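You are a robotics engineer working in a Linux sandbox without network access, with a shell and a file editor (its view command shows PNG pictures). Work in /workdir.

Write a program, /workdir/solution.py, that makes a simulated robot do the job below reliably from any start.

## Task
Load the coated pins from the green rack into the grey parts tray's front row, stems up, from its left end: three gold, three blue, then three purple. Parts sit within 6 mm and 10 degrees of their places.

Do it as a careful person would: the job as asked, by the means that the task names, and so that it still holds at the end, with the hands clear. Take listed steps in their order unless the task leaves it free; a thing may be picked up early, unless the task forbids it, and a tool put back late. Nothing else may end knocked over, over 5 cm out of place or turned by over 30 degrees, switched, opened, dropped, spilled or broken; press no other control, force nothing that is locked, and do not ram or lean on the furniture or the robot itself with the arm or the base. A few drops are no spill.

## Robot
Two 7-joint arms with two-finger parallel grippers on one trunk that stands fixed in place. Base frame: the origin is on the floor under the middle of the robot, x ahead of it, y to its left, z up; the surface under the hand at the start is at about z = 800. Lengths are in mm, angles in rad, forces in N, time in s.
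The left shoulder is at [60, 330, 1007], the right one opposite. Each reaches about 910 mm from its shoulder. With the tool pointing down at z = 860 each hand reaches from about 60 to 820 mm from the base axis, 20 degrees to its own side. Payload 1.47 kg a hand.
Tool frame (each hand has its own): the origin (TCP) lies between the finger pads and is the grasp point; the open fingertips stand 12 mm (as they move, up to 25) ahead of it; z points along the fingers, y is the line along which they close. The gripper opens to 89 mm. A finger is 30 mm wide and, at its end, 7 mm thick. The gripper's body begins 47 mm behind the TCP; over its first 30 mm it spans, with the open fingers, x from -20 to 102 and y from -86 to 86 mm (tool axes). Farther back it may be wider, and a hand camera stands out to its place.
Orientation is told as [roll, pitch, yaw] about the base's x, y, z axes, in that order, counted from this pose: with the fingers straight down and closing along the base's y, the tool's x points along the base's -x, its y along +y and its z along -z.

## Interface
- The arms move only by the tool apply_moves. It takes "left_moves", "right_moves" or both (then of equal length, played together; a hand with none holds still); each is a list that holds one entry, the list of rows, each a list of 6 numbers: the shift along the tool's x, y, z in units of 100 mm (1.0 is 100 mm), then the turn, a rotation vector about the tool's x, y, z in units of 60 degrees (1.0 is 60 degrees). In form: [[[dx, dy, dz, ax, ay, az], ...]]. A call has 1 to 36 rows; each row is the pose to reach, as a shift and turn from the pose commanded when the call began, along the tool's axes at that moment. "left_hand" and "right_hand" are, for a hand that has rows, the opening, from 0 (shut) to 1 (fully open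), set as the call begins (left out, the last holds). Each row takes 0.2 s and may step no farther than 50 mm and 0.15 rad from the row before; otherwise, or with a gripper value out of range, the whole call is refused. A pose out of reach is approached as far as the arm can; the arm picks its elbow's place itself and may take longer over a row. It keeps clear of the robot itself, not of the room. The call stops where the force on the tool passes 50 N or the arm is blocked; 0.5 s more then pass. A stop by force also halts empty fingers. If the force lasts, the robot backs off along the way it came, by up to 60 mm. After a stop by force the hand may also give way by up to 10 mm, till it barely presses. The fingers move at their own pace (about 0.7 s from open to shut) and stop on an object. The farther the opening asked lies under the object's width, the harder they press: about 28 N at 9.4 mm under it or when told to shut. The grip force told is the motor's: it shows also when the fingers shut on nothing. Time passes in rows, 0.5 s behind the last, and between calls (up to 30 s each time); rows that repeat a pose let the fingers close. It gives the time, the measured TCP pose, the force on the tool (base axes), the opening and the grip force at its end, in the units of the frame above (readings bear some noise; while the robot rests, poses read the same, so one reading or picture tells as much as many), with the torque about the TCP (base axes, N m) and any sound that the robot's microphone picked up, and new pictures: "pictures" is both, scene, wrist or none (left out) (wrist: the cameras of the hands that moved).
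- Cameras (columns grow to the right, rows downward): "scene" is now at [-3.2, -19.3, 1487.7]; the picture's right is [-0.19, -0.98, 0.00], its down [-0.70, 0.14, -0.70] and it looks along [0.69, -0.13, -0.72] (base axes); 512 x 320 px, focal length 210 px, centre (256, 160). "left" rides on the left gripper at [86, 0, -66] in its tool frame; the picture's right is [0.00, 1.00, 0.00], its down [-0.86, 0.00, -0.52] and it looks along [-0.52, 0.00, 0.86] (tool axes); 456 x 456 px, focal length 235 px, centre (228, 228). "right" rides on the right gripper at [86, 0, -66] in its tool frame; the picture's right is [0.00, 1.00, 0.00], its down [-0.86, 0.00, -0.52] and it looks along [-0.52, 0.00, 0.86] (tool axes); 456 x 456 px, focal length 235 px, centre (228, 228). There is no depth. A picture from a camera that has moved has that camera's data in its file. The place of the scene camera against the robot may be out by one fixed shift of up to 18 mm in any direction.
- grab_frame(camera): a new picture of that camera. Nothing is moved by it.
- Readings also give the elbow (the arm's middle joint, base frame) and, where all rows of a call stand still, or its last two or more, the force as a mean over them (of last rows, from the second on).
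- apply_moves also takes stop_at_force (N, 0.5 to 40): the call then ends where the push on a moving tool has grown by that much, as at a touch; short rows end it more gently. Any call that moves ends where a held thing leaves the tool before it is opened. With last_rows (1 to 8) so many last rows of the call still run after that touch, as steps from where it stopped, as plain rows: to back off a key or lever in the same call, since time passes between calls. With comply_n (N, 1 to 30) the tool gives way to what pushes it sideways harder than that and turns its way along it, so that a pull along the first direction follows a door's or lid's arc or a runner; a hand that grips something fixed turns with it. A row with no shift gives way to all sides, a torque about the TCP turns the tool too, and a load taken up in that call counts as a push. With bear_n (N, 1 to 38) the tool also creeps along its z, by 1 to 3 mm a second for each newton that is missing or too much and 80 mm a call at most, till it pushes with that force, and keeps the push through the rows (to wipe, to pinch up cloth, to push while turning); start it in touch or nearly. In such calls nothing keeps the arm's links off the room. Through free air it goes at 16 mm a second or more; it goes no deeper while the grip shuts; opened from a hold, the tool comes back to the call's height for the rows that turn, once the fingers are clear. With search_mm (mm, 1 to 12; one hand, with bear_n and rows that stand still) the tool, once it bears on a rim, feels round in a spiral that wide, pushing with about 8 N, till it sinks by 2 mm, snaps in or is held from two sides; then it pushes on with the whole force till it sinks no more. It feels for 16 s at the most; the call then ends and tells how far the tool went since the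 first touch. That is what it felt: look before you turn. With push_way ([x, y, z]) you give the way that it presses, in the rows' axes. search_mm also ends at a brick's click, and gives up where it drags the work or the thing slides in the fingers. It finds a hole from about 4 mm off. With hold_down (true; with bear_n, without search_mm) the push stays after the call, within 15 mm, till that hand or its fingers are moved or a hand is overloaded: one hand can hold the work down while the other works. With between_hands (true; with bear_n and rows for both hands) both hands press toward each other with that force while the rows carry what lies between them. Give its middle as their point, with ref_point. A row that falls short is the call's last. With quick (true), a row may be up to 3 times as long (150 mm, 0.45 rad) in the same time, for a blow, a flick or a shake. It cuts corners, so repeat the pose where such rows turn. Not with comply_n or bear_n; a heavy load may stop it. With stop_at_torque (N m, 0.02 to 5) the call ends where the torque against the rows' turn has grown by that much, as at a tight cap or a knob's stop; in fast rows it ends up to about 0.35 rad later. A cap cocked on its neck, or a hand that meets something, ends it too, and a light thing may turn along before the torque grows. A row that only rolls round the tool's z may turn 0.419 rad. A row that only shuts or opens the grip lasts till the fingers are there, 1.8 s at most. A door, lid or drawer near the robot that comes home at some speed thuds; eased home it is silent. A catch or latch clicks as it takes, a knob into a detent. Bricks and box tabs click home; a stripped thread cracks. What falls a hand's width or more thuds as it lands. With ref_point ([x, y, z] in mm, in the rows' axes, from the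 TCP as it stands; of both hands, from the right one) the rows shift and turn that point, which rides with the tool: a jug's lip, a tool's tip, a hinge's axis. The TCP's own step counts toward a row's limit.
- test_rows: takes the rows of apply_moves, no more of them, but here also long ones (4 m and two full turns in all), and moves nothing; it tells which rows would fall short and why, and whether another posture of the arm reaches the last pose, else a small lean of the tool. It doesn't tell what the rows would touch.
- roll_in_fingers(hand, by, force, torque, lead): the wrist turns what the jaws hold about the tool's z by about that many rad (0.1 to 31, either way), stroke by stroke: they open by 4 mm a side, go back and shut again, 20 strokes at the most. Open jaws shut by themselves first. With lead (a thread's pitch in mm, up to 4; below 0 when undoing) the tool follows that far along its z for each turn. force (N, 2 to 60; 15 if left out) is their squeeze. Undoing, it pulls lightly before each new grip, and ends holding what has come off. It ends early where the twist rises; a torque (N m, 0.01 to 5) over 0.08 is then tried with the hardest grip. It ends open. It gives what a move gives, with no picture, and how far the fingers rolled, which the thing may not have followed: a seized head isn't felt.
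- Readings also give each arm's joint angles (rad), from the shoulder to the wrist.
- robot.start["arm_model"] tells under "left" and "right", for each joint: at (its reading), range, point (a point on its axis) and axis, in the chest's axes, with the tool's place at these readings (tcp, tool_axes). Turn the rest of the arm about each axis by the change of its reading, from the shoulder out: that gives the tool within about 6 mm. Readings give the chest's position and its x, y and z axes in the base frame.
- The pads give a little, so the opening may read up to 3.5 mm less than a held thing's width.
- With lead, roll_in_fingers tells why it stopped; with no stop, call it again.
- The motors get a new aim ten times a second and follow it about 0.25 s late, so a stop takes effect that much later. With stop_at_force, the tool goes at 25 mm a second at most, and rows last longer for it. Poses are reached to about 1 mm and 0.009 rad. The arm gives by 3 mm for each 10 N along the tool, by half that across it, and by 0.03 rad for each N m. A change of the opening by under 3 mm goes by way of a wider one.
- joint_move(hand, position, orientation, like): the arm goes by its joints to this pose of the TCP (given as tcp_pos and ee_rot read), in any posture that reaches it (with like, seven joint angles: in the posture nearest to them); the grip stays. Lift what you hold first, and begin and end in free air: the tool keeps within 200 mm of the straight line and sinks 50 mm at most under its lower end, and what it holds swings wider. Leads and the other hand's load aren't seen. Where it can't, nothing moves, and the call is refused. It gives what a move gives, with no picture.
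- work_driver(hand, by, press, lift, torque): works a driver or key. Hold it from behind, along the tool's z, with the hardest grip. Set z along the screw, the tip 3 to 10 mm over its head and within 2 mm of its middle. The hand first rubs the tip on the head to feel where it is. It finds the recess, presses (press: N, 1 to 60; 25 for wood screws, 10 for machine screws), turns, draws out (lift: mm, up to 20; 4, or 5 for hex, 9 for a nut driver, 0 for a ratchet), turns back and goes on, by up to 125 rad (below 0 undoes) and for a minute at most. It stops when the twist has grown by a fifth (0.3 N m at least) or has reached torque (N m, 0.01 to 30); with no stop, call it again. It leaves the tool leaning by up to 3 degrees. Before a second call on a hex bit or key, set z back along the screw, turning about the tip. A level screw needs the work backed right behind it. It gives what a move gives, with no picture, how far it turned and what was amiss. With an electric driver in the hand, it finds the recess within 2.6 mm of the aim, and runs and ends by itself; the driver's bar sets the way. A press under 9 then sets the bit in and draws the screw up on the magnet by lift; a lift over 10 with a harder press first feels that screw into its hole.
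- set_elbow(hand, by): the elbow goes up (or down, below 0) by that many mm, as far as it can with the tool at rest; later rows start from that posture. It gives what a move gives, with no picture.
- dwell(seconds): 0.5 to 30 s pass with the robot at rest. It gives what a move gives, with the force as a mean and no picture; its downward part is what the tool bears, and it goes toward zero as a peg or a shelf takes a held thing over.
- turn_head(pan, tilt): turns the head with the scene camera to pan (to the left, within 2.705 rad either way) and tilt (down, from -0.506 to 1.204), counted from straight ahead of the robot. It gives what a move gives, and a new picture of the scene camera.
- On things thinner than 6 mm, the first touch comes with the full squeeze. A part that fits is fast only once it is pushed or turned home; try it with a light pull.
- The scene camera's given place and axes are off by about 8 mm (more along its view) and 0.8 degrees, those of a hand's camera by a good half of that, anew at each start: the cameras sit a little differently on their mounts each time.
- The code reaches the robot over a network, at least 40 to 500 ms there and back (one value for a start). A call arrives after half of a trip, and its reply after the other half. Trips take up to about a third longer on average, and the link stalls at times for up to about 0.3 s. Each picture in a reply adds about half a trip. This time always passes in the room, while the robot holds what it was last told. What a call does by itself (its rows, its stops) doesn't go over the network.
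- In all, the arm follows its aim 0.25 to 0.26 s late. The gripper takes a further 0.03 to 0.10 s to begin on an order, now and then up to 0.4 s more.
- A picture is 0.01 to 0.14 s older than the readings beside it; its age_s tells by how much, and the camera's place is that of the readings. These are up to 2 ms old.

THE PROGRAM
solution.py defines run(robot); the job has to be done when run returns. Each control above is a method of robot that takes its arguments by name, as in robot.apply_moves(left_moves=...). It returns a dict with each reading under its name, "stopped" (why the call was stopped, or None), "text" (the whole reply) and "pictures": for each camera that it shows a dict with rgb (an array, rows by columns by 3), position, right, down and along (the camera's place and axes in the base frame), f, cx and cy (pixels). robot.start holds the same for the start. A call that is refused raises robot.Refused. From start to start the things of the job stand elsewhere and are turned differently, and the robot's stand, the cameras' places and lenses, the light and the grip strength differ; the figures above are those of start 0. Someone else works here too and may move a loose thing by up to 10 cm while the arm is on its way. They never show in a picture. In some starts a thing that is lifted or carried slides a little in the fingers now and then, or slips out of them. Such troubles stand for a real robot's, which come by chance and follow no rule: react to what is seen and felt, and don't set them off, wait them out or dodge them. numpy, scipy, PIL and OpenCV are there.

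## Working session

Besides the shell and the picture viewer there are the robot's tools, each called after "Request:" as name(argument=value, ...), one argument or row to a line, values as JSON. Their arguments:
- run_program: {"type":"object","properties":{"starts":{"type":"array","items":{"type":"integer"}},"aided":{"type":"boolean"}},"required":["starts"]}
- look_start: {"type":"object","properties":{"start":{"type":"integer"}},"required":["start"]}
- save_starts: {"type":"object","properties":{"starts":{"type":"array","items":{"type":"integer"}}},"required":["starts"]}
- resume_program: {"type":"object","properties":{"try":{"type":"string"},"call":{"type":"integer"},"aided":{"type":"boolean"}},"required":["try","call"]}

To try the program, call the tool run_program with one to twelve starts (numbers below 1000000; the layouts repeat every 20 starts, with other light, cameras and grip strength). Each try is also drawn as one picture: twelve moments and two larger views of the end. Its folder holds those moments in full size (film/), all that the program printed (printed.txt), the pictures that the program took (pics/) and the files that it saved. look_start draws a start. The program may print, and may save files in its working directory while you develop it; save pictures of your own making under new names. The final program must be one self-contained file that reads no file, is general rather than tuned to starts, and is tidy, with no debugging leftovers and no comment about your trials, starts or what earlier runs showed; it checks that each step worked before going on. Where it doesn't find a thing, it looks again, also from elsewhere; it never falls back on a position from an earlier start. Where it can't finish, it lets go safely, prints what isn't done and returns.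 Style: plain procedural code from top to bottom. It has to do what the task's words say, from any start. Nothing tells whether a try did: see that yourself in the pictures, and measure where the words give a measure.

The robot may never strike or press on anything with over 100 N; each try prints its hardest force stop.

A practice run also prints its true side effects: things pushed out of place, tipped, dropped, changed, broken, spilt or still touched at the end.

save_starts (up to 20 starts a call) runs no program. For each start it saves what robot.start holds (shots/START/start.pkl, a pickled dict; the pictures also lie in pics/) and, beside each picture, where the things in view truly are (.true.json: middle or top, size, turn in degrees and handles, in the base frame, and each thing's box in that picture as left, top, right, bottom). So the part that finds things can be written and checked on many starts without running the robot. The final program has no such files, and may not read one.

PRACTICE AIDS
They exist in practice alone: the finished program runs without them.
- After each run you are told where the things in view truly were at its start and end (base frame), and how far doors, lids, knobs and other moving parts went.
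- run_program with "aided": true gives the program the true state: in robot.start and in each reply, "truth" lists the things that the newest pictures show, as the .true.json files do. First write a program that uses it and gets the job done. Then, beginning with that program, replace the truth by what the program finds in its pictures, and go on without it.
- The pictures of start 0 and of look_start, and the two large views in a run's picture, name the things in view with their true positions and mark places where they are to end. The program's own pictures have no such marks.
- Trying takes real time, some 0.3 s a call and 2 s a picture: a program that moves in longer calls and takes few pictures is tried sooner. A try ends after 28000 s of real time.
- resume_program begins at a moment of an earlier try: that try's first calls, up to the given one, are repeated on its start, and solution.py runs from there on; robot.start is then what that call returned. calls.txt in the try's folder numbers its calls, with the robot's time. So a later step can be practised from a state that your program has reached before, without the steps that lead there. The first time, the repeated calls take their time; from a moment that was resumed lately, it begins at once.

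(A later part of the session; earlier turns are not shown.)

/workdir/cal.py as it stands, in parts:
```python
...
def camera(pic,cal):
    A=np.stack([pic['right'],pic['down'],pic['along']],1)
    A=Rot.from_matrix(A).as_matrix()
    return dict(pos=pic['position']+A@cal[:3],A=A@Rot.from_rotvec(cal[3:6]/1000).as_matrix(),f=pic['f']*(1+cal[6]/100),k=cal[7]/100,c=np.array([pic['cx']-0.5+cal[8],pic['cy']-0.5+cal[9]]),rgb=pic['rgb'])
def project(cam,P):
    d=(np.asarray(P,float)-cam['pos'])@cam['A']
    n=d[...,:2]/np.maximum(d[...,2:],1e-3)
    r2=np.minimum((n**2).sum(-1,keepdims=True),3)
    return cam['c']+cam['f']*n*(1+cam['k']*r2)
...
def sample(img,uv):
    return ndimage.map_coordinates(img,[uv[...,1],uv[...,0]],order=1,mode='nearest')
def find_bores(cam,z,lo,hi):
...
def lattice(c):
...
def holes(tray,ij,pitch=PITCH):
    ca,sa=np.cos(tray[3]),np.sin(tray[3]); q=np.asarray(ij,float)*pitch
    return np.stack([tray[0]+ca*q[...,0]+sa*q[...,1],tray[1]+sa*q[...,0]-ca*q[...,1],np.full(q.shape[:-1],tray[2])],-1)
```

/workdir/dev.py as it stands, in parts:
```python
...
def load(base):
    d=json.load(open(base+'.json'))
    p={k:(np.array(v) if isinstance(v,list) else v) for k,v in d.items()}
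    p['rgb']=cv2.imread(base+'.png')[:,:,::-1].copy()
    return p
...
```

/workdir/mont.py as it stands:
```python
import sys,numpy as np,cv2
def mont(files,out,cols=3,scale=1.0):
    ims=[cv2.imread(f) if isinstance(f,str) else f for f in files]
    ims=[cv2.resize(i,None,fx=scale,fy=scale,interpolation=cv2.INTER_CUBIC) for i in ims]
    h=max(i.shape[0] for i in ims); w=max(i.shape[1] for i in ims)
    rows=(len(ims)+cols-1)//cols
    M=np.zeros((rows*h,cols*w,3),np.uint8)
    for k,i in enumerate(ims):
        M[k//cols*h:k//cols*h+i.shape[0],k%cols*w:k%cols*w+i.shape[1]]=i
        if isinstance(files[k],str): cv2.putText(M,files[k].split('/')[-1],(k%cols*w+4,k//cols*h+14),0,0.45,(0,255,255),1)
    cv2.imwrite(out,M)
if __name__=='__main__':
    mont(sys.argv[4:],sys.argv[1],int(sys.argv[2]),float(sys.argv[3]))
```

View /workdir/m.png

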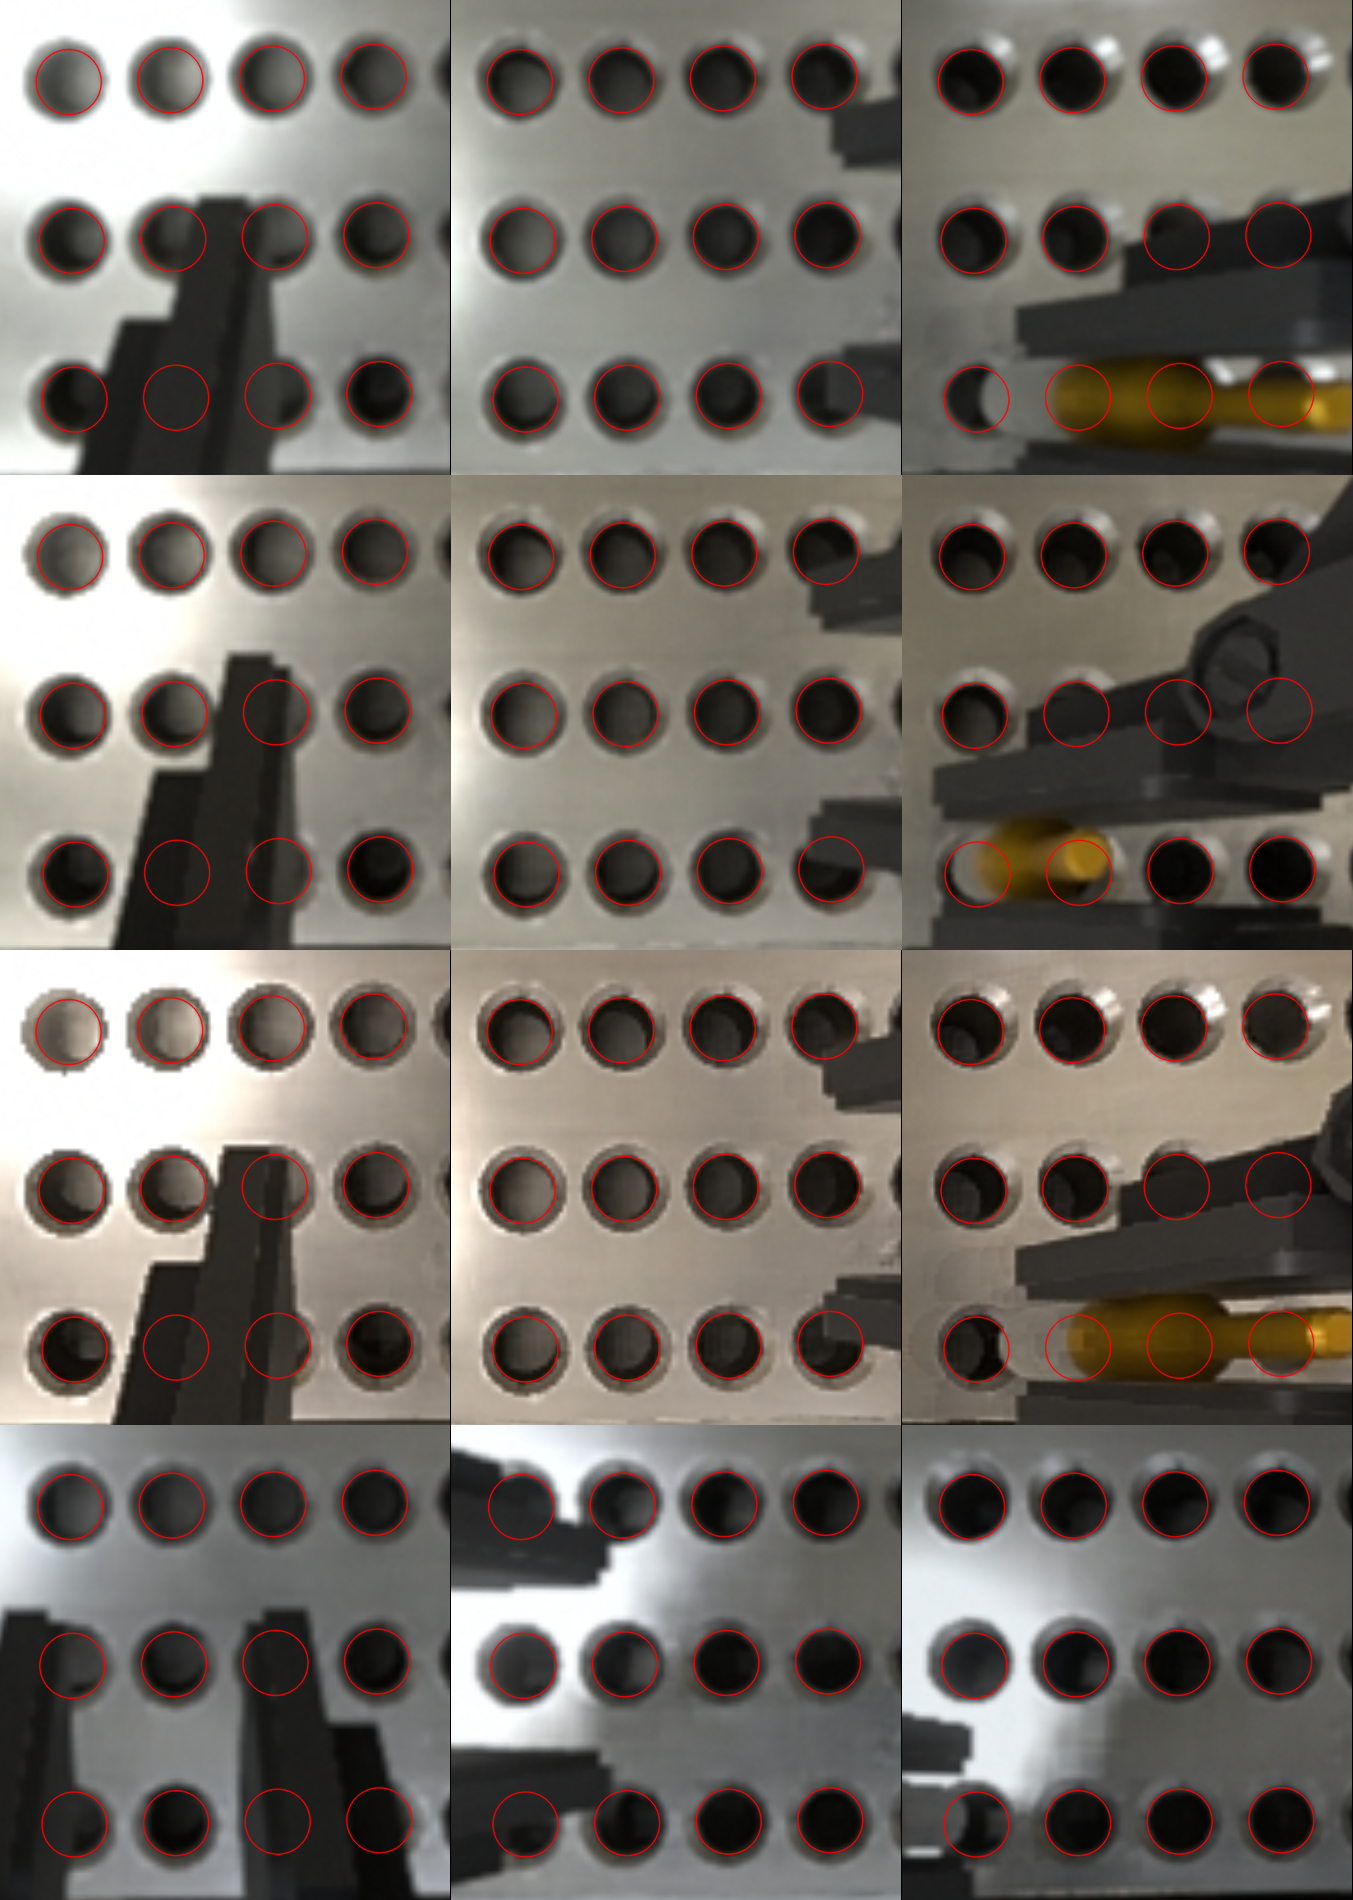

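```bash
cd /workdir; cat > t_cal3.py <<'E'
import pickle,sys,glob,time
from cal import *
def hand_of(L): return 'left' if 'left' in L[2]['pictures'] else 'right'
def rims(cam,P,RI=6.4,RO=8.3,DEP=1.9,SG=0.55):
    g=np.sqrt(cv2.cvtColor(cam['rgb'],cv2.COLOR_RGB2GRAY).astype(np.float32)+10)
    ang=np.arange(24)*np.pi/12; d=np.stack([np.cos(ang),np.sin(ang),0*ang],1)
    rad=np.arange(3,12.01,0.2)
    uv=project(cam,P[:,None,None]+d[None,:,None]*rad[None,None,:,None])
    G=np.gradient(sample(g,uv),axis=2)
    view=cam['pos']-P
    par=DEP*(view@d.T)/(view[:,2:]+DEP)
    S=ndimage.gaussian_filter1d(G,SG/0.2,axis=2)
    en=(G**2).sum(2)+0.05
    e=np.arange(-2,2.01,0.1)
    n=len(P); I,J=np.mgrid[:n,:24]
    def at(r): return ndimage.map_coordinates(S,[I[...,None]+0*r,J[...,None]+0*r,(r-3)/0.2],order=1,mode='nearest')
    a=at(RI+par[...,None]+e); b=at(RO+0*par[...,None]+e)
    rho=np.minimum(np.exp(-(RO-RI-par)**2/(4*SG**2)),0.7)[...,None]
    sc=(a*a+b*b-2*rho*a*b)/(1-rho**2)/en[...,None]*(2*np.sqrt(np.pi)*SG/0.2)
    D=np.mgrid[-1.8:1.81:0.15,-1.8:1.81:0.15].reshape(2,-1).T; D=D[np.hypot(*D.T)<1.95]
    k=np.round((D@d[:,:2].T+2)/0.1).astype(int)
    tot=sc[:,np.arange(24)[None],k].mean(2)
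    w=np.exp((tot-tot.max(1,keepdims=True))/0.01)
    off=w@D/w.sum(1,keepdims=True)
    return P+np.c_[off,np.zeros(n)],tot.max(1)
def fit(pics,cal,tray,**kw):
    ij=np.mgrid[:6,:13].reshape(2,-1).T
    for it in range(2):
        obs=[];Q=[]
        for p in pics:
            cam=camera(p,cal); P=holes(tray,ij); uv=project(cam,P); v=cam['pos']-P
            ok=(uv>12).all(1)&(uv[:,0]<444)&(uv[:,1]<375)&(np.hypot(v[:,0],v[:,1])<0.8*v[:,2])&~((np.abs(uv[:,0]-228)<55)&(uv[:,1]>240))
            c,q=rims(cam,P[ok],**kw); Q.append(q)
            obs.append((p,ij[ok][q>0.45],project(cam,c[q>0.45])))
        def res(v):
            k=np.r_[v[:6],0,0,0,0]
            return np.concatenate([(project(camera(p,k),holes(v[6:],n))-uv).ravel() for p,n,uv in obs]+[v[:3]/10,v[3:6]/10])
        s=least_squares(res,np.r_[cal[:6],tray],loss='cauchy',f_scale=0.4,x_scale=[1]*9+[0.003])
        cal=np.r_[s.x[:6],0,0,0,0]; tray=s.x[6:]
    return cal,tray,np.median(np.abs(s.fun))*1.48,np.median(np.concatenate(Q)),[len(o[1]) for o in obs]
if __name__=='__main__':
  DS=[d for d in sorted(glob.glob('runs/00[67]_*')) if not d.endswith('t8')]
  data=[]
  for d in DS:
    L=pickle.load(open(d+'/log.pkl','rb')); h=hand_of(L)
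    T=[t for t in L[0]['truth'] if t['name']=='coated pin']; c=np.min([t['centre'] for t in T],0); dx,dy=c[0]-544,c[1]+13
    t0=np.array([531.2+dx,-141.6+dy,840,np.radians(1)])
    cal,tray=pickle.load(open(d+'/cal.pkl','rb')); tray[2]+=2
    data.append((d,[r['pictures'][h] for r in L[2:7]],cal,tray,t0))
  for kw in [{},dict(RI=6.2),dict(RI=6.6),dict(RO=8.1),dict(RO=8.5),dict(DEP=1.4),dict(DEP=2.5),dict(SG=0.4),dict(SG=0.7)]:
    R=[]
    for d,pics,cal,tray,t0 in data:
        cal,tray,rms,q,n=fit(pics,cal,tray,**kw)
        R.append(np.r_[(tray-t0)[:3],np.degrees(tray[3]),rms,q])
        if not kw: print(d,n,cal[:6].round(1),R[-1].round(2))
    print(kw,np.mean(R,0).round(3),np.std(R,0).round(2))
E
time python3 t_cal3.py
```

```text
runs/006_start0 [55, 56, 35, 26, 14] [ 2.   1.6  8.1 -1.3 11.9  1. ] [-1.55 -0.7  -0.2   1.1   0.23  0.78]
runs/006_start3 [42, 46, 27, 46, 22] [ 3.6 -1.3  7.8  3.7  6.7 -8.9] [-1.02  0.26 -0.2   1.    0.16  0.83]
runs/007_start1 [62, 51, 31, 52, 24] [  1.8   1.4 -12.9  -7.2   2.5   3. ] [-0.16 -0.14 -1.53  0.88  0.18  0.81]
runs/007_start10 [46, 61, 41, 28, 17] [  1.1   5.1 -10.7   4.5   3.3  -2.1] [0.08 0.76 0.52 1.1  0.17 0.82]
runs/007_start11 [46, 49, 27, 48, 23] [ 5.4 -1.2  1.2 -3.5  1.4  6.4] [-0.19  0.59 -0.17  0.89  0.16  0.79]
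runs/007_start2 [42, 57, 40, 26, 15] [-3.6  6.  -1.4 -7.6  3.9 -2.9] [-1.55  0.55  0.7   1.06  0.13  0.83]
runs/007_start4 [57, 59, 36, 26, 15] [-2.1  1.7 -3.1 -0.8 10.  -3. ] [-1.19  0.66  1.22  1.12  0.12  0.8 ]
runs/007_start5 [59, 49, 28, 51, 24] [-0.6  2.4 -2.5  4.8  1.6 -0.1] [-0.29  0.    0.54  0.83  0.24  0.82]
runs/007_start6 [45, 59, 42, 26, 16] [  2.    2.9  -1.5 -10.    7.1  -9.1] [-0.39  0.82  0.66  1.31  0.15  0.82]
runs/007_start7 [38, 44, 27, 43, 22] [-2.1  1.  12.4  4.6 -0.3 -8.1] [-0.18  0.04 -0.52  1.24  0.2   0.83]
runs/007_start9 [57, 46, 28, 51, 24] [-3.3 -0.5  1.9  5.8 -1.1  5.4] [ 0.09  0.18 -0.07  1.11  0.18  0.82]
{} [-0.576  0.274  0.087  1.058  0.175  0.814] [0.6  0.44 0.72 0.14 0.04 0.02]
{'RI': 6.2} [-0.542  0.26   0.366  1.058  0.16   0.837] [0.6  0.44 0.72 0.14 0.04 0.02]
{'RI': 6.6} [-0.619  0.306 -0.176  1.049  0.219  0.762] [0.59 0.44 0.71 0.14 0.04 0.02]
{'RO': 8.1} [-0.591  0.287  0.019  1.043  0.189  0.794] [0.6  0.44 0.69 0.14 0.04 0.01]
{'RO': 8.5} [-0.55   0.26   0.091  1.069  0.169  0.818] [0.6  0.44 0.74 0.14 0.04 0.02]
{'DEP': 1.4} [-0.602  0.268 -0.302  1.08   0.179  0.815] [0.61 0.44 0.73 0.15 0.04 0.01]
{'DEP': 2.5} [-0.538  0.282  0.488  1.028  0.17   0.809] [0.59 0.44 0.69 0.14 0.04 0.02]
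{'SG': 0.4} [-0.568  0.277  0.062  1.055  0.176  0.754] [0.6  0.44 0.7  0.14 0.03 0.04]
{'SG': 0.7} [-0.579  0.274  0.131  1.059  0.18   0.812] [0.6  0.44 0.72 0.14 0.04 0.03]
real	0m52.161s
user	0m52.117s
sys	0m0.739s
```

```bash
cd /workdir; cat > t_col.py <<'E'
import pickle,sys,glob,time
from cal import *
from mont import mont
def hand_of(L): return 'left' if 'left' in L[2]['pictures'] else 'right'
import matplotlib; matplotlib.use('Agg'); import matplotlib.pyplot as plt
DS=sorted(glob.glob('runs/00[67]_*'))
fig,ax=plt.subplots(3,4,figsize=(18,13))
for a,d in zip(ax.ravel(),DS):
    L=pickle.load(open(d+'/log.pkl','rb')); h=hand_of(L)
    X=[]
    for r in [L[2],L[7],L[8],L[10],L[12],L[-1]]:
        im=cv2.GaussianBlur(r['pictures'][h]['rgb'].astype(np.float32),(0,0),0.7)
        w=np.median(np.log(im[:380]+8)-np.log(im[:380]+8).mean(2,keepdims=True),axis=(0,1))
        X.append((im/np.exp(w)).reshape(-1,3))
    X=np.concatenate(X); m=X.mean(1)+15
    u=(X[:,0]-X[:,2])/m; v=((X[:,0]+X[:,2])/2-X[:,1])/m
    k=np.hypot(u,v)>0.12; i=np.flatnonzero(k)[::3]
    a.scatter(u[i],v[i],c=np.clip(X[i]/255,0,1),s=1); a.set_title(d+str(w.round(2))); a.set_xlim(-2,2); a.set_ylim(-1,1.3); a.grid()
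plt.tight_layout(); plt.savefig('m.png',dpi=80)
E
python3 t_col.py
```

```text
Traceback (most recent call last):
  File "/workdir/t_col.py", line 5, in <module>
    import matplotlib; matplotlib.use('Agg'); import matplotlib.pyplot as plt
    ^^^^^^^^^^^^^^^^^
ModuleNotFoundError: No module named 'matplotlib'
```

View /workdir/m.png

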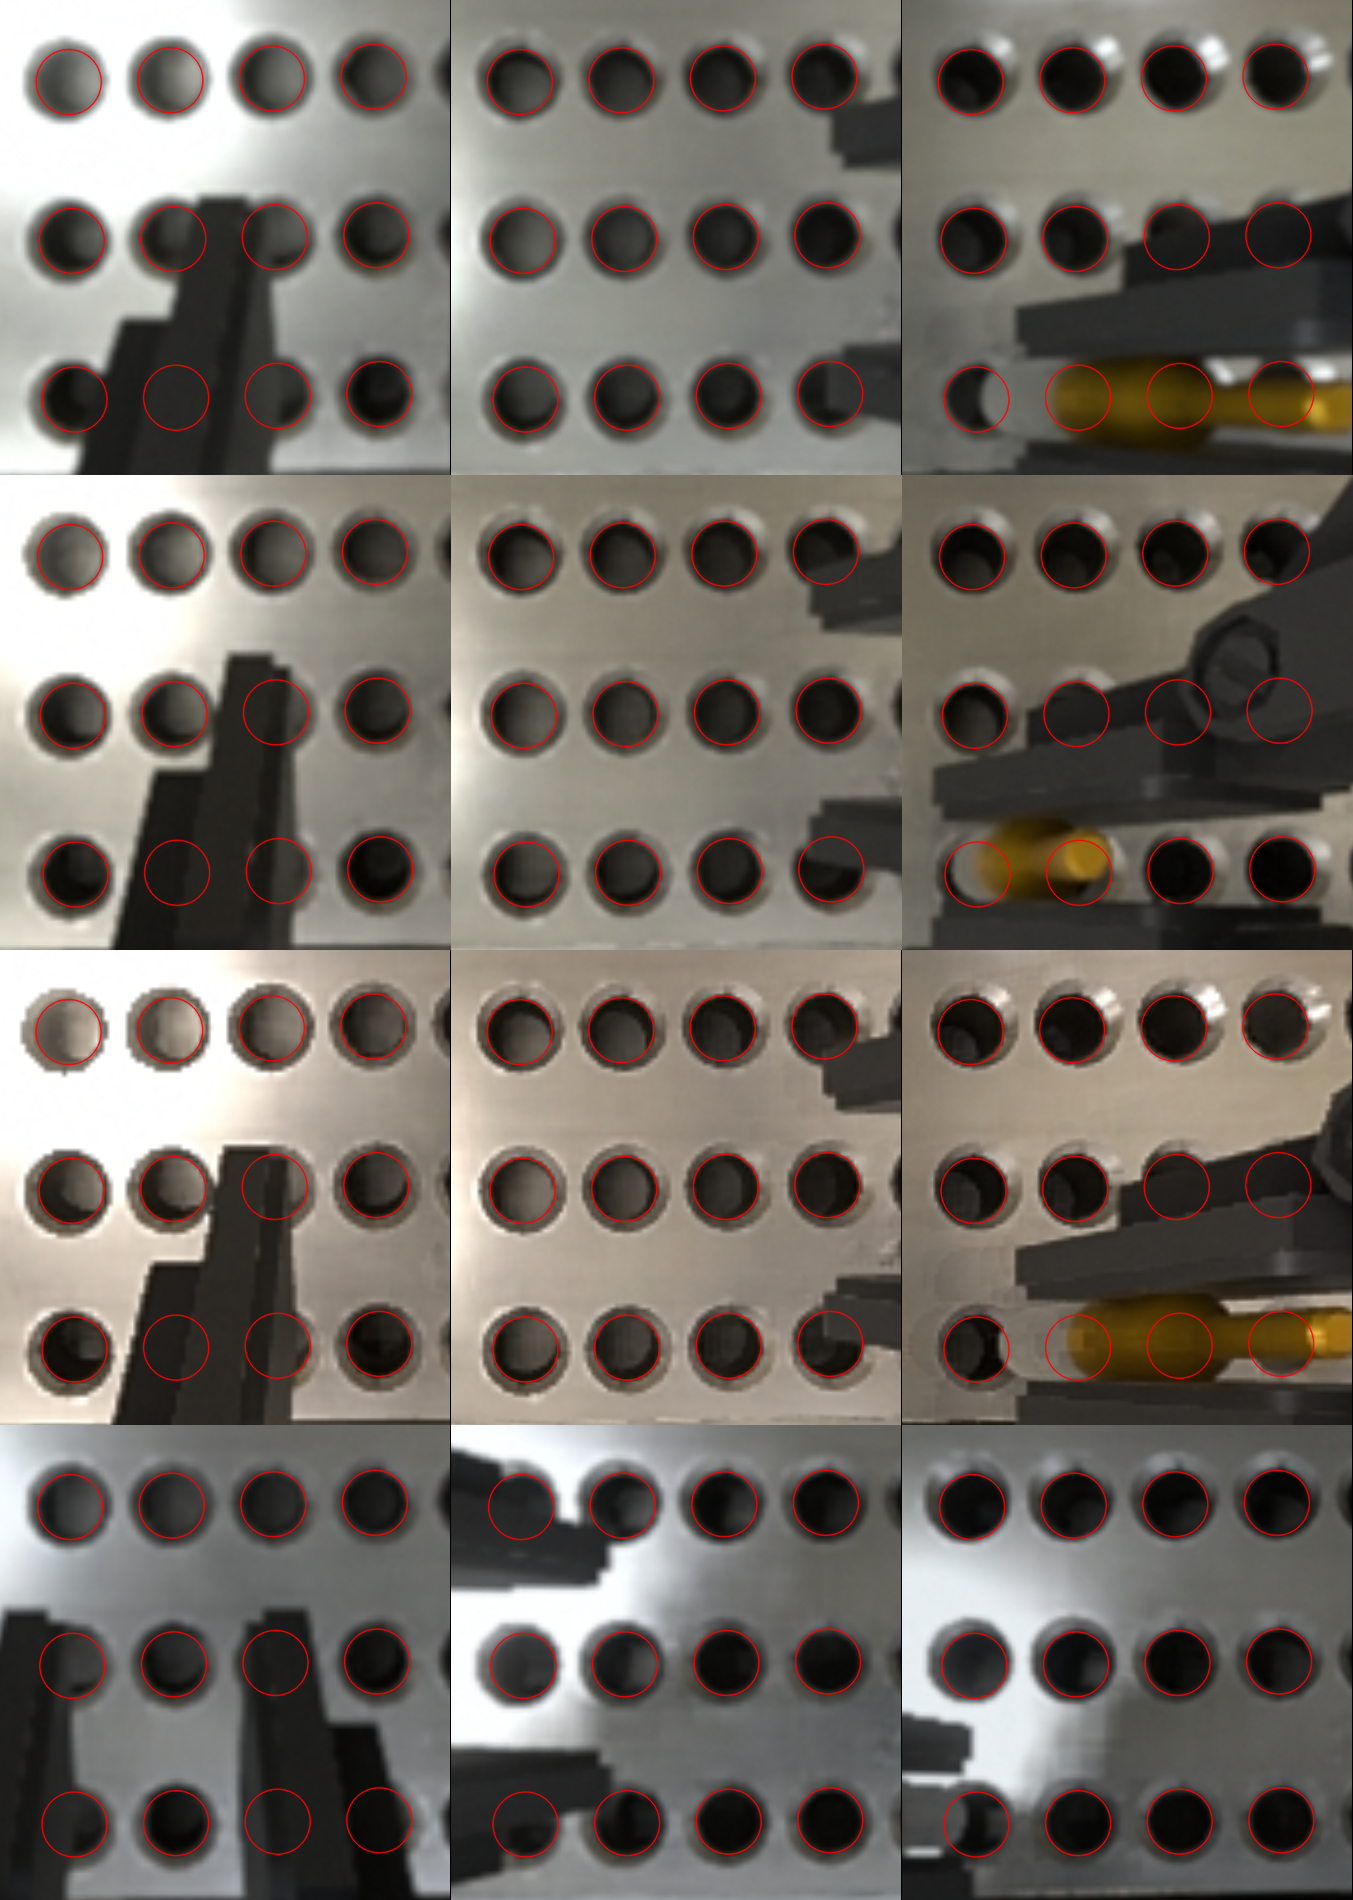

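```bash
cd /workdir; cat > t_col.py <<'E'
import pickle,sys,glob,time
from cal import *
from mont import mont
def hand_of(L): return 'left' if 'left' in L[2]['pictures'] else 'right'
DS=sorted(glob.glob('runs/00[67]_*')); ims=[]
for d in DS:
    L=pickle.load(open(d+'/log.pkl','rb')); h=hand_of(L)
    X=[]
    for r in [L[2],L[7],L[8],L[10],L[12],L[-1]]:
        im=cv2.GaussianBlur(r['pictures'][h]['rgb'].astype(np.float32),(0,0),0.7)
        w=np.median(np.log(im[:380]+8)-np.log(im[:380]+8).mean(2,keepdims=True),axis=(0,1))
        X.append((im/np.exp(w)).reshape(-1,3))
    X=np.concatenate(X); m=X.mean(1)+15
    u=(X[:,0]-X[:,2])/m; v=((X[:,0]+X[:,2])/2-X[:,1])/m
    C=np.full((200,320,3),255,np.uint8)
    for g in np.arange(-2,2.1,0.5):
        cv2.line(C,(int(160+80*g),0),(int(160+80*g),200),(200,200,200),1); cv2.line(C,(0,int(110-80*g)),(320,int(110-80*g)),(200,200,200),1)
    C[np.clip(110-80*v,0,199).astype(int),np.clip(160+80*u,0,319).astype(int)]=np.clip(X[:,::-1],0,255)
    cv2.putText(C,d[9:]+str(w.round(2)),(2,12),0,0.4,(0,0,0),1); ims.append(C)
mont(ims,'m.png',4,1.0)
E
python3 t_col.py
```

```text
(no output)
```

View /workdir/m.png

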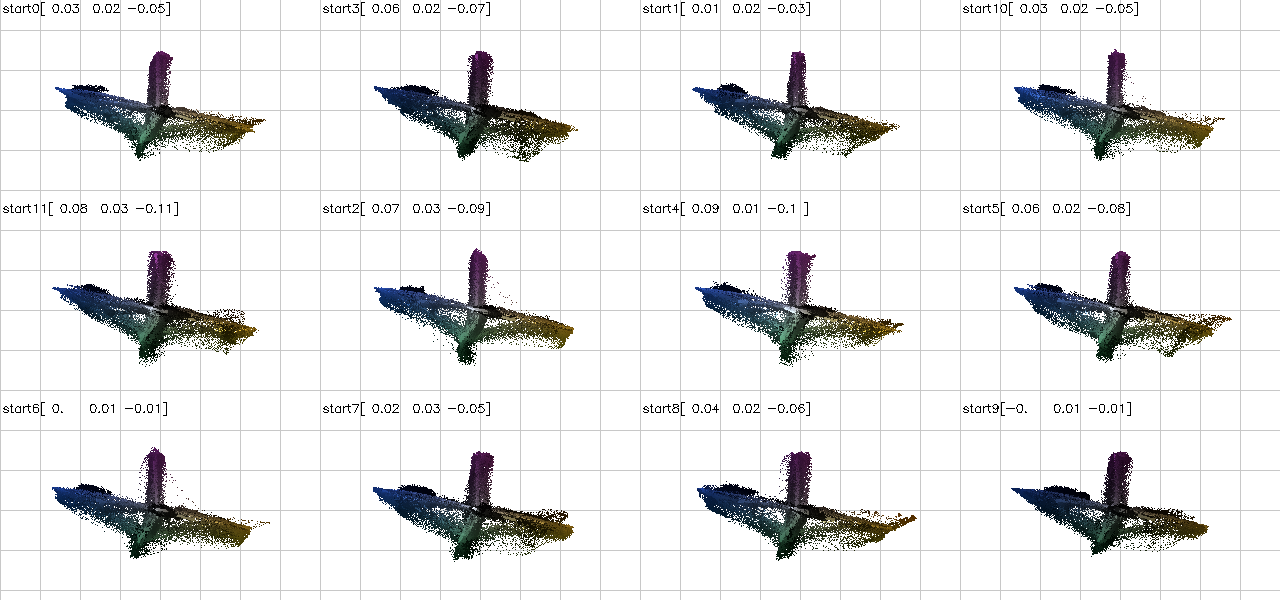

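```bash
cd /workdir; cat > vis.py <<'E'
import cv2
import numpy as np
from scipy import ndimage
from scipy.optimize import least_squares
from scipy.spatial.transform import Rotation

SIDE = {"left": 1, "right": -1}
DOWN = np.diag([-1.0, 1.0, -1.0])
UP = np.array([0.0, 0.0, 1.0])
COLOURS = ("gold", "blue", "purple")

PITCH = np.array([31.75, 20.32])
BORE, RIM, CHAMFER, DEPTH = 6.3, 8.4, 2.0, 17.0
LENGTH, RADIUS, STEM = 65.0, 6.0, 2.2
COAT, SHOULDER, NECK = 24.5, 42.5, 48.5
WAIST = (COAT + SHOULDER) / 2


def unit(v):
    return v / np.linalg.norm(v, axis=-1, keepdims=True)


def corners(x, y, z):
    return np.array([[a, b, c] for a in x for b in y for c in z], float)


def tool_pose(reply, hand):
    turn = Rotation.from_euler("xyz", reply[hand + "_ee_rot"]).as_matrix()
    return np.array(reply[hand + "_tcp_pos"], float), turn @ DOWN


def mount(view, error):
    """The view with its camera moved by the mounting error (mm and mrad, camera axes)."""
    place, axes = view["told"]
    turn = Rotation.from_rotvec(error[3:] / 1000).as_matrix()
    return dict(view, place=place + axes @ error[:3], axes=axes @ turn)


def project(view, points):
    d = (points - view["place"]) @ view["axes"]
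    return view["centre"] + view["f"] * d[..., :2] / np.maximum(d[..., 2:], 1.0)


def on_level(view, pixels, z):
    n = (np.asarray(pixels, float) - view["centre"]) / view["f"]
    rays = np.concatenate([n, np.ones_like(n[..., :1])], -1) @ view["axes"].T
    return view["place"] + rays * (z - view["place"][2]) / np.minimum(rays[..., 2:], -0.05)


def sample(image, pixels):
    return ndimage.map_coordinates(image, [pixels[..., 1], pixels[..., 0]], order=1, output=np.float32)


def colour_maps(rgb):
    """How surely each pixel is gold, blue, purple or green, from 0 to 1."""
    image = cv2.GaussianBlur(rgb.astype(np.float32), (0, 0), 0.6)
    logs = np.log(image[::4, ::4] + 8)
    image /= np.exp(np.median(logs - logs.mean(2, keepdims=True), axis=(0, 1)))
    r, g, b = np.moveaxis(image / (image.mean(2, keepdims=True) + 15), 2, 0)
    warm, rosy = r - b, (r + b) / 2 - g
    amounts = {
        "gold": (warm - 0.44 * rosy) / 1.1,
        "blue": np.minimum(0.44 * rosy - warm, -warm) / 1.05,
        "purple": (rosy + 0.25 * warm) / 0.6,
        "green": -(rosy + 0.25 * warm) / 0.45,
    }
    return {name: np.clip((a - 0.2) / 0.4, 0, 1) for name, a in amounts.items()}


def make_view(reply, hand, error):
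    """A hand camera's picture with its camera data, colour maps and the part that the gripper leaves free."""
    picture = reply["pictures"][hand]
    axes = Rotation.from_matrix(np.stack([picture[k] for k in ("right", "down", "along")], 1)).as_matrix()
    view = mount(dict(told=(np.array(picture["position"], float), axes), f=picture["f"],
                      centre=np.array([picture["cx"], picture["cy"]]) - 0.5,
                      grey=cv2.cvtColor(picture["rgb"], cv2.COLOR_RGB2GRAY).astype(np.float32),
                      **colour_maps(picture["rgb"])), error)
    tcp, tool = tool_pose(reply, hand)
    gap = reply[hand + "_opening"] / 2
    free = np.ones(view["grey"].shape, np.uint8)
    free[int(0.84 * len(free)):] = 0
    for s in (1, -1):
        for thick, z in ((8, (-20, 25)), (14, (-20, 6)), (34, (-45, -18))):
            box = corners((-16, 16), (s * gap, s * (gap + thick)), z) @ tool.T + tcp
            cv2.fillConvexPoly(free, cv2.convexHull(np.round(project(view, box)).astype(np.int32)), 0)
    view["free"] = free.astype(np.float32)
    size = int(22 * view["f"] / max(view["place"][2] - 820, 100)) | 1
    blue = ndimage.binary_fill_holes(view["blue"] > 0.4).astype(np.uint8)
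    block = cv2.morphologyEx(blue, cv2.MORPH_OPEN, cv2.getStructuringElement(cv2.MORPH_ELLIPSE, (size, size)))
    view["block"] = cv2.dilate(block, np.ones((size // 2 + 2,) * 2, np.uint8)).astype(np.float32)
    return view


def telling(view, colour, in_hand=False):
    """The pixels where a pin of this colour would show."""
    others = sum(view[c] for c in COLOURS if c != colour) * (1 - view["block"])
    shown = np.clip(1 - others, 0, 1) * (1 if in_hand else view["free"])
    return shown * (1 - view["block"]) if colour == "blue" and not in_hand else shown


def frame_about(axis, across=None):
    if across is None:
        across = np.cross(axis, [1.0, 0, 0] if abs(axis[0]) < 0.8 else [0, 1.0, 0])
    first = unit(np.cross(across, axis))
    return np.stack([first, np.cross(axis, first), axis], 1)


def outline_distance(view, foot, axis, pixels):
    """Pixels' distance from the outline of a pin's coated part, below zero inside."""
    angle = np.arange(20) * np.pi / 10
    ring = np.stack([np.cos(angle), np.sin(angle)], 1) @ frame_about(axis)[:, :2].T
    distance = np.inf
    for part in (((COAT, RADIUS), (SHOULDER, RADIUS), (NECK, STEM)), ((NECK, STEM), (LENGTH, STEM))):
        points = project(view, np.concatenate([foot + h * axis + r * ring for h, r in part]))
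        hull = points[cv2.convexHull(points.astype(np.float32), returnPoints=False)[:, 0]]
        edge = np.roll(hull, -1, 0) - hull
        normal = np.stack([edge[:, 1], -edge[:, 0]], 1) / (np.hypot(*edge.T)[:, None] + 1e-9)
        distance = np.minimum(distance, (pixels @ normal.T - (hull * normal).sum(1)).max(1))
    return distance


def pixels_near(view, foot, axis, margin):
    ends = project(view, foot + np.outer([COAT, LENGTH], axis))
    reach = margin + 1.5 * RADIUS * view["f"] / max((foot + WAIST * axis - view["place"]) @ view["axes"][:, 2], 40)
    low = np.clip(ends.min(0) - reach, 0, view["grey"].shape[::-1]).astype(int)
    high = np.clip(ends.max(0) + reach + 1, 0, view["grey"].shape[::-1]).astype(int)
    pixels = np.mgrid[low[0]:high[0], low[1]:high[1]].reshape(2, -1).T
    return pixels[outline_distance(view, foot, axis, pixels) < margin] if len(pixels) else pixels


def fit_pin(views, pin, spread, across=None, in_hand=False, start=None):
    """Fits a pin's outline to the views. spread: how far it may lie from the given pin, across (twice) and
    along its axis in mm, and in its two tilts in degrees. "match" tells how well the outline is filled."""
    frame = frame_about(pin["axis"], across)
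    waist = pin["foot"] + WAIST * pin["axis"]

    def pose(v):
        axis = unit(frame @ np.r_[np.radians(v[3:]), 1])
        return waist + frame @ v[:3] - WAIST * axis, axis

    def misses(v, patches, soft):
        shape = [(1 / (1 + np.exp(np.clip(outline_distance(view, *pose(v), px) / soft, -30, 30))) - seen) * weight
                 for view, px, seen, weight in patches]
        return np.concatenate(shape + [v / spread])

    v = np.zeros(5) if start is None else np.array(start, float)
    for soft in (1.5, 0.55):
        patches = []
        for view in views:
            px = pixels_near(view, *pose(v), 3 + 3 * soft)
            if len(px):
                at = px[:, 1], px[:, 0]
                seen = cv2.GaussianBlur(view[pin["colour"]], (0, 0), 1.6 * soft) if soft > 1 else view[pin["colour"]]
                patches.append((view, px, seen[at], telling(view, pin["colour"], in_hand)[at]))
        v = least_squares(misses, v, args=(patches, soft), x_scale=[1, 1, 1, 2, 2], xtol=1e-3, ftol=1e-3, max_nfev=20).x
    both = either = 1e-6
    for view, px, seen, weight in patches:
        distance = outline_distance(view, *pose(v), px)
        both += (weight * seen)[distance < 0].sum()
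        either += weight[distance < 0].sum() + (weight * seen)[(distance > 1) & (distance < 3)].sum()
    foot, axis = pose(v)
    return dict(pin, foot=foot, axis=axis, match=both / either if either > 30 else 0.0, shift=v)


def guess_pin(views, maps, first, pixel, floor):
    """The pin pose through this pixel of one view that lies best on the colour in all views."""
    k = np.arange(500)
    rise = 1 - k * 1.5 / len(k)
    ways = np.stack([np.sqrt(1 - rise**2) * np.cos(2.4 * k), np.sqrt(1 - rise**2) * np.sin(2.4 * k), rise], 1)
    waists = np.array([on_level(first, pixel, z) for z in floor + np.arange(4, 84, 2.5)])
    points = waists[:, None, None] + ways[None, :, None] * np.array([-5, 0, 6, 14, 21, 27])[:, None]
    total = count = 0
    for view, (colour, shown) in zip(views, maps):
        px = project(view, points)
        weight = sample(shown, px)
        total = total + (weight * np.sqrt(sample(colour, px))).sum(2)
        count = count + weight.sum(2)
    score = total / (count + 2) + 0.02 * rise
    i, j = np.unravel_index(score.argmax(), score.shape)
    return waists[i] - WAIST * ways[j], ways[j]


def find_pins(views, floor):
    """All coated pins that show in two or more of the views, in whatever pose."""
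    pins = []
    for colour in COLOURS:
        shown = [telling(view, colour) for view in views]
        maps = [(cv2.GaussianBlur(view[colour], (0, 0), 1.2), s) for view, s in zip(views, shown)]
        left = [(view[colour] * s > 0.5).astype(np.uint8) for view, s in zip(views, shown)]
        for _ in range(12):
            thick = [cv2.distanceTransform(m, cv2.DIST_L2, 5) * (view["place"][2] - floor - 35) / view["f"]
                     for view, m in zip(views, left)]
            n = int(np.argmax([t.max() for t in thick]))
            if thick[n].max() < 3.5:
                break
            v, u = np.unravel_index(cv2.GaussianBlur(thick[n], (0, 0), 2).argmax(), thick[n].shape)
            cv2.circle(left[n], (int(u), int(v)), 9, 0, -1)
            foot, axis = guess_pin(views, maps, views[n], (u, v), floor)
            pin = fit_pin(views, dict(colour=colour, foot=foot, axis=axis), [10, 10, 10, 30, 30])
            waist = pin["foot"] + WAIST * pin["axis"]
            showing = sum(sample(m[0] * m[1], project(view, waist[None]))[0] > 0.5 for view, m in zip(views, maps))
            if pin["match"] < 0.55 or showing < 2:
                continue
            for view, m in zip(views, left):
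                px = pixels_near(view, pin["foot"], pin["axis"], 2.5)
                m[px[:, 1], px[:, 0]] = 0
            if all(np.linalg.norm(p["foot"] + WAIST * p["axis"] - waist) > 9 for p in pins):
                pins.append(pin)
    return pins
E
cat > t_cal4.py <<'E'
import pickle,glob
import t_cal3 as T
from cal import *
for d in sorted(glob.glob('runs/00[67]_*')):
    L=pickle.load(open(d+'/log.pkl','rb')); h=T.hand_of(L)
    c=np.min([t['centre'] for t in L[0]['truth'] if t['name']=='coated pin'],0); dx,dy=c[0]-544,c[1]+13
    pics=[r['pictures'][h] for r in L[2:7]]
    if d.endswith('t8'):
        tray=np.array([531.2+dx,-141.6+dy,838,np.radians(1)]); cal=np.zeros(10); obs=[]
        for p in pics:
            cam=camera(p,cal); c,info=find_bores(cam,tray[2],tray[:2]+[-40,-290],tray[:2]+[200,40]); c,n,ok=lattice(c)
            ca,sa=np.cos(tray[3]),np.sin(tray[3]); q=(c-tray[:2])@np.array([[ca,sa],[sa,-ca]])/PITCH
            print(np.median(q-n,0)); n=n+np.round(np.median(q-n,0)); obs.append((p,n,project(cam,np.c_[c,np.full(len(c),tray[2])])))
            s=least_squares(lambda v:np.concatenate([(project(camera(p,np.r_[v[:6],0,0,0,0]),holes(v[6:],n))-uv).ravel() for p,n,uv in obs]+[v[:3]/3,v[3:6]/3]),np.r_[cal[:6],tray],x_scale=[1]*9+[0.003])
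            cal=np.r_[s.x[:6],0,0,0,0]; tray=s.x[6:]
    else: cal,tray=pickle.load(open(d+'/cal.pkl','rb'))
    tray[2]+=2
    cal,tray,rms,q,n=T.fit(pics,cal,tray,RI=6.3,RO=8.4,DEP=2)
    print(d,cal[:6].round(1),rms.round(2))
    pickle.dump((cal[:6],tray),open(d+'/cal2.pkl','wb'))
E
python3 t_cal4.py | grep -B5 start8
cat > t_pin.py <<'E'
import pickle,glob,time
from vis import *
np.set_printoptions(precision=1,suppress=True,linewidth=200)
def hand_of(L): return 'left' if 'left' in L[2]['pictures'] else 'right'
for d in sorted(glob.glob('runs/00[67]_*')):
    L=pickle.load(open(d+'/log.pkl','rb')); h=hand_of(L); cal,tray=pickle.load(open(d+'/cal2.pkl','rb'))
    T=np.array([t['centre'] for t in L[0]['truth'] if t['name']=='coated pin'],float)
    t0=time.time()
    V=[make_view(L[i],h,cal) for i in (2,3,7)]
    pins=find_pins(V,800)
    E=[]
    for p in pins:
        c=p['foot']+32.5*p['axis']; k=np.linalg.norm(T-c,axis=1).argmin(); E.append(np.r_[c-T[k],np.degrees(np.arccos(p['axis'][2])),p['match']*100])
    E=np.array(E)
    print(d,''.join(p['colour'][0] for p in pins),E.mean(0),E.std(0),E.max(0)[3],E.min(0)[4].round(),round(time.time()-t0,1))
E
python3 t_pin.py
```

```text
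[1.3277106  1.37610186]
[0.99724869 8.01675591]
[3.04968226 2.95083404]
[1.19446826 1.8014654 ]
[1.00009831 2.97684066]
runs/007_start8 [-5.4  6.9  2.4 -1.6 -3.8  4.5] 0.13
runs/006_start0 gggbbbpp [-0.9 -0.3  0.3  6.8 80.6] [0.8 0.6 1.9 8.3 9.2] 24.334175205195464 69.0 4.9
runs/006_start3 gggbbbbppp [-0.2  1.8  0.3  6.8 83.2] [ 1.6  4.6  2.7 15.6  9.1] 53.471867443166296 63.0 7.1
runs/007_start1 gggbbbppp [ 0.5 -0.  -0.4  1.9 82.6] [0.3 0.4 0.8 0.7 8. ] 3.269930267417593 70.0 8.1
runs/007_start10 ggbbppp [ 0.6  0.9  1.6  5.9 82.4] [0.5 0.5 0.8 6.9 6.5] 19.695741414577345 73.0 5.8
runs/007_start11 gggbbbppp [ 0.4  0.5  1.1  1.4 87.1] [0.1 0.3 0.4 0.7 6.2] 2.5301350661848496 77.0 5.9
runs/007_start2 ggbbppp [-0.9  0.9  1.4  6.2 85.2] [0.6 0.4 0.9 7.4 6.7] 20.96512318983456 75.0 6.3
runs/007_start4 ggbbppp [-0.9  0.9  1.8  1.6 84.4] [0.4 0.5 1.  1.1 6.3] 3.916503497781525 78.0 7.4
runs/007_start5 gggbbbppp [ 0.6 -0.1  1.5  3.1 84. ] [0.2 0.4 0.6 3.1 7.1] 11.54725281923269 73.0 6.2
runs/007_start6 ggbbbppp [-0.1  1.1  0.8  3.8 86.8] [0.6 0.7 1.6 4.2 6.1] 14.2217405997462 76.0 4.0
runs/007_start7 gggbbppp [-0.4  0.4  0.4  1.4 84.7] [0.2 0.3 0.4 0.6 6.1] 2.4198664908707457 74.0 4.5
runs/007_start8 ggbbppp [ 1.   0.5  2.   1.4 86.4] [0.2 0.2 0.6 0.9 5.9] 3.25044407887841 79.0 4.9
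runs/007_start9 gggbbbppp [ 0.2  0.3  0.5  2.  85. ] [0.3 0.5 0.9 1.3 7.2] 4.613954933535655 74.0 5.2
```

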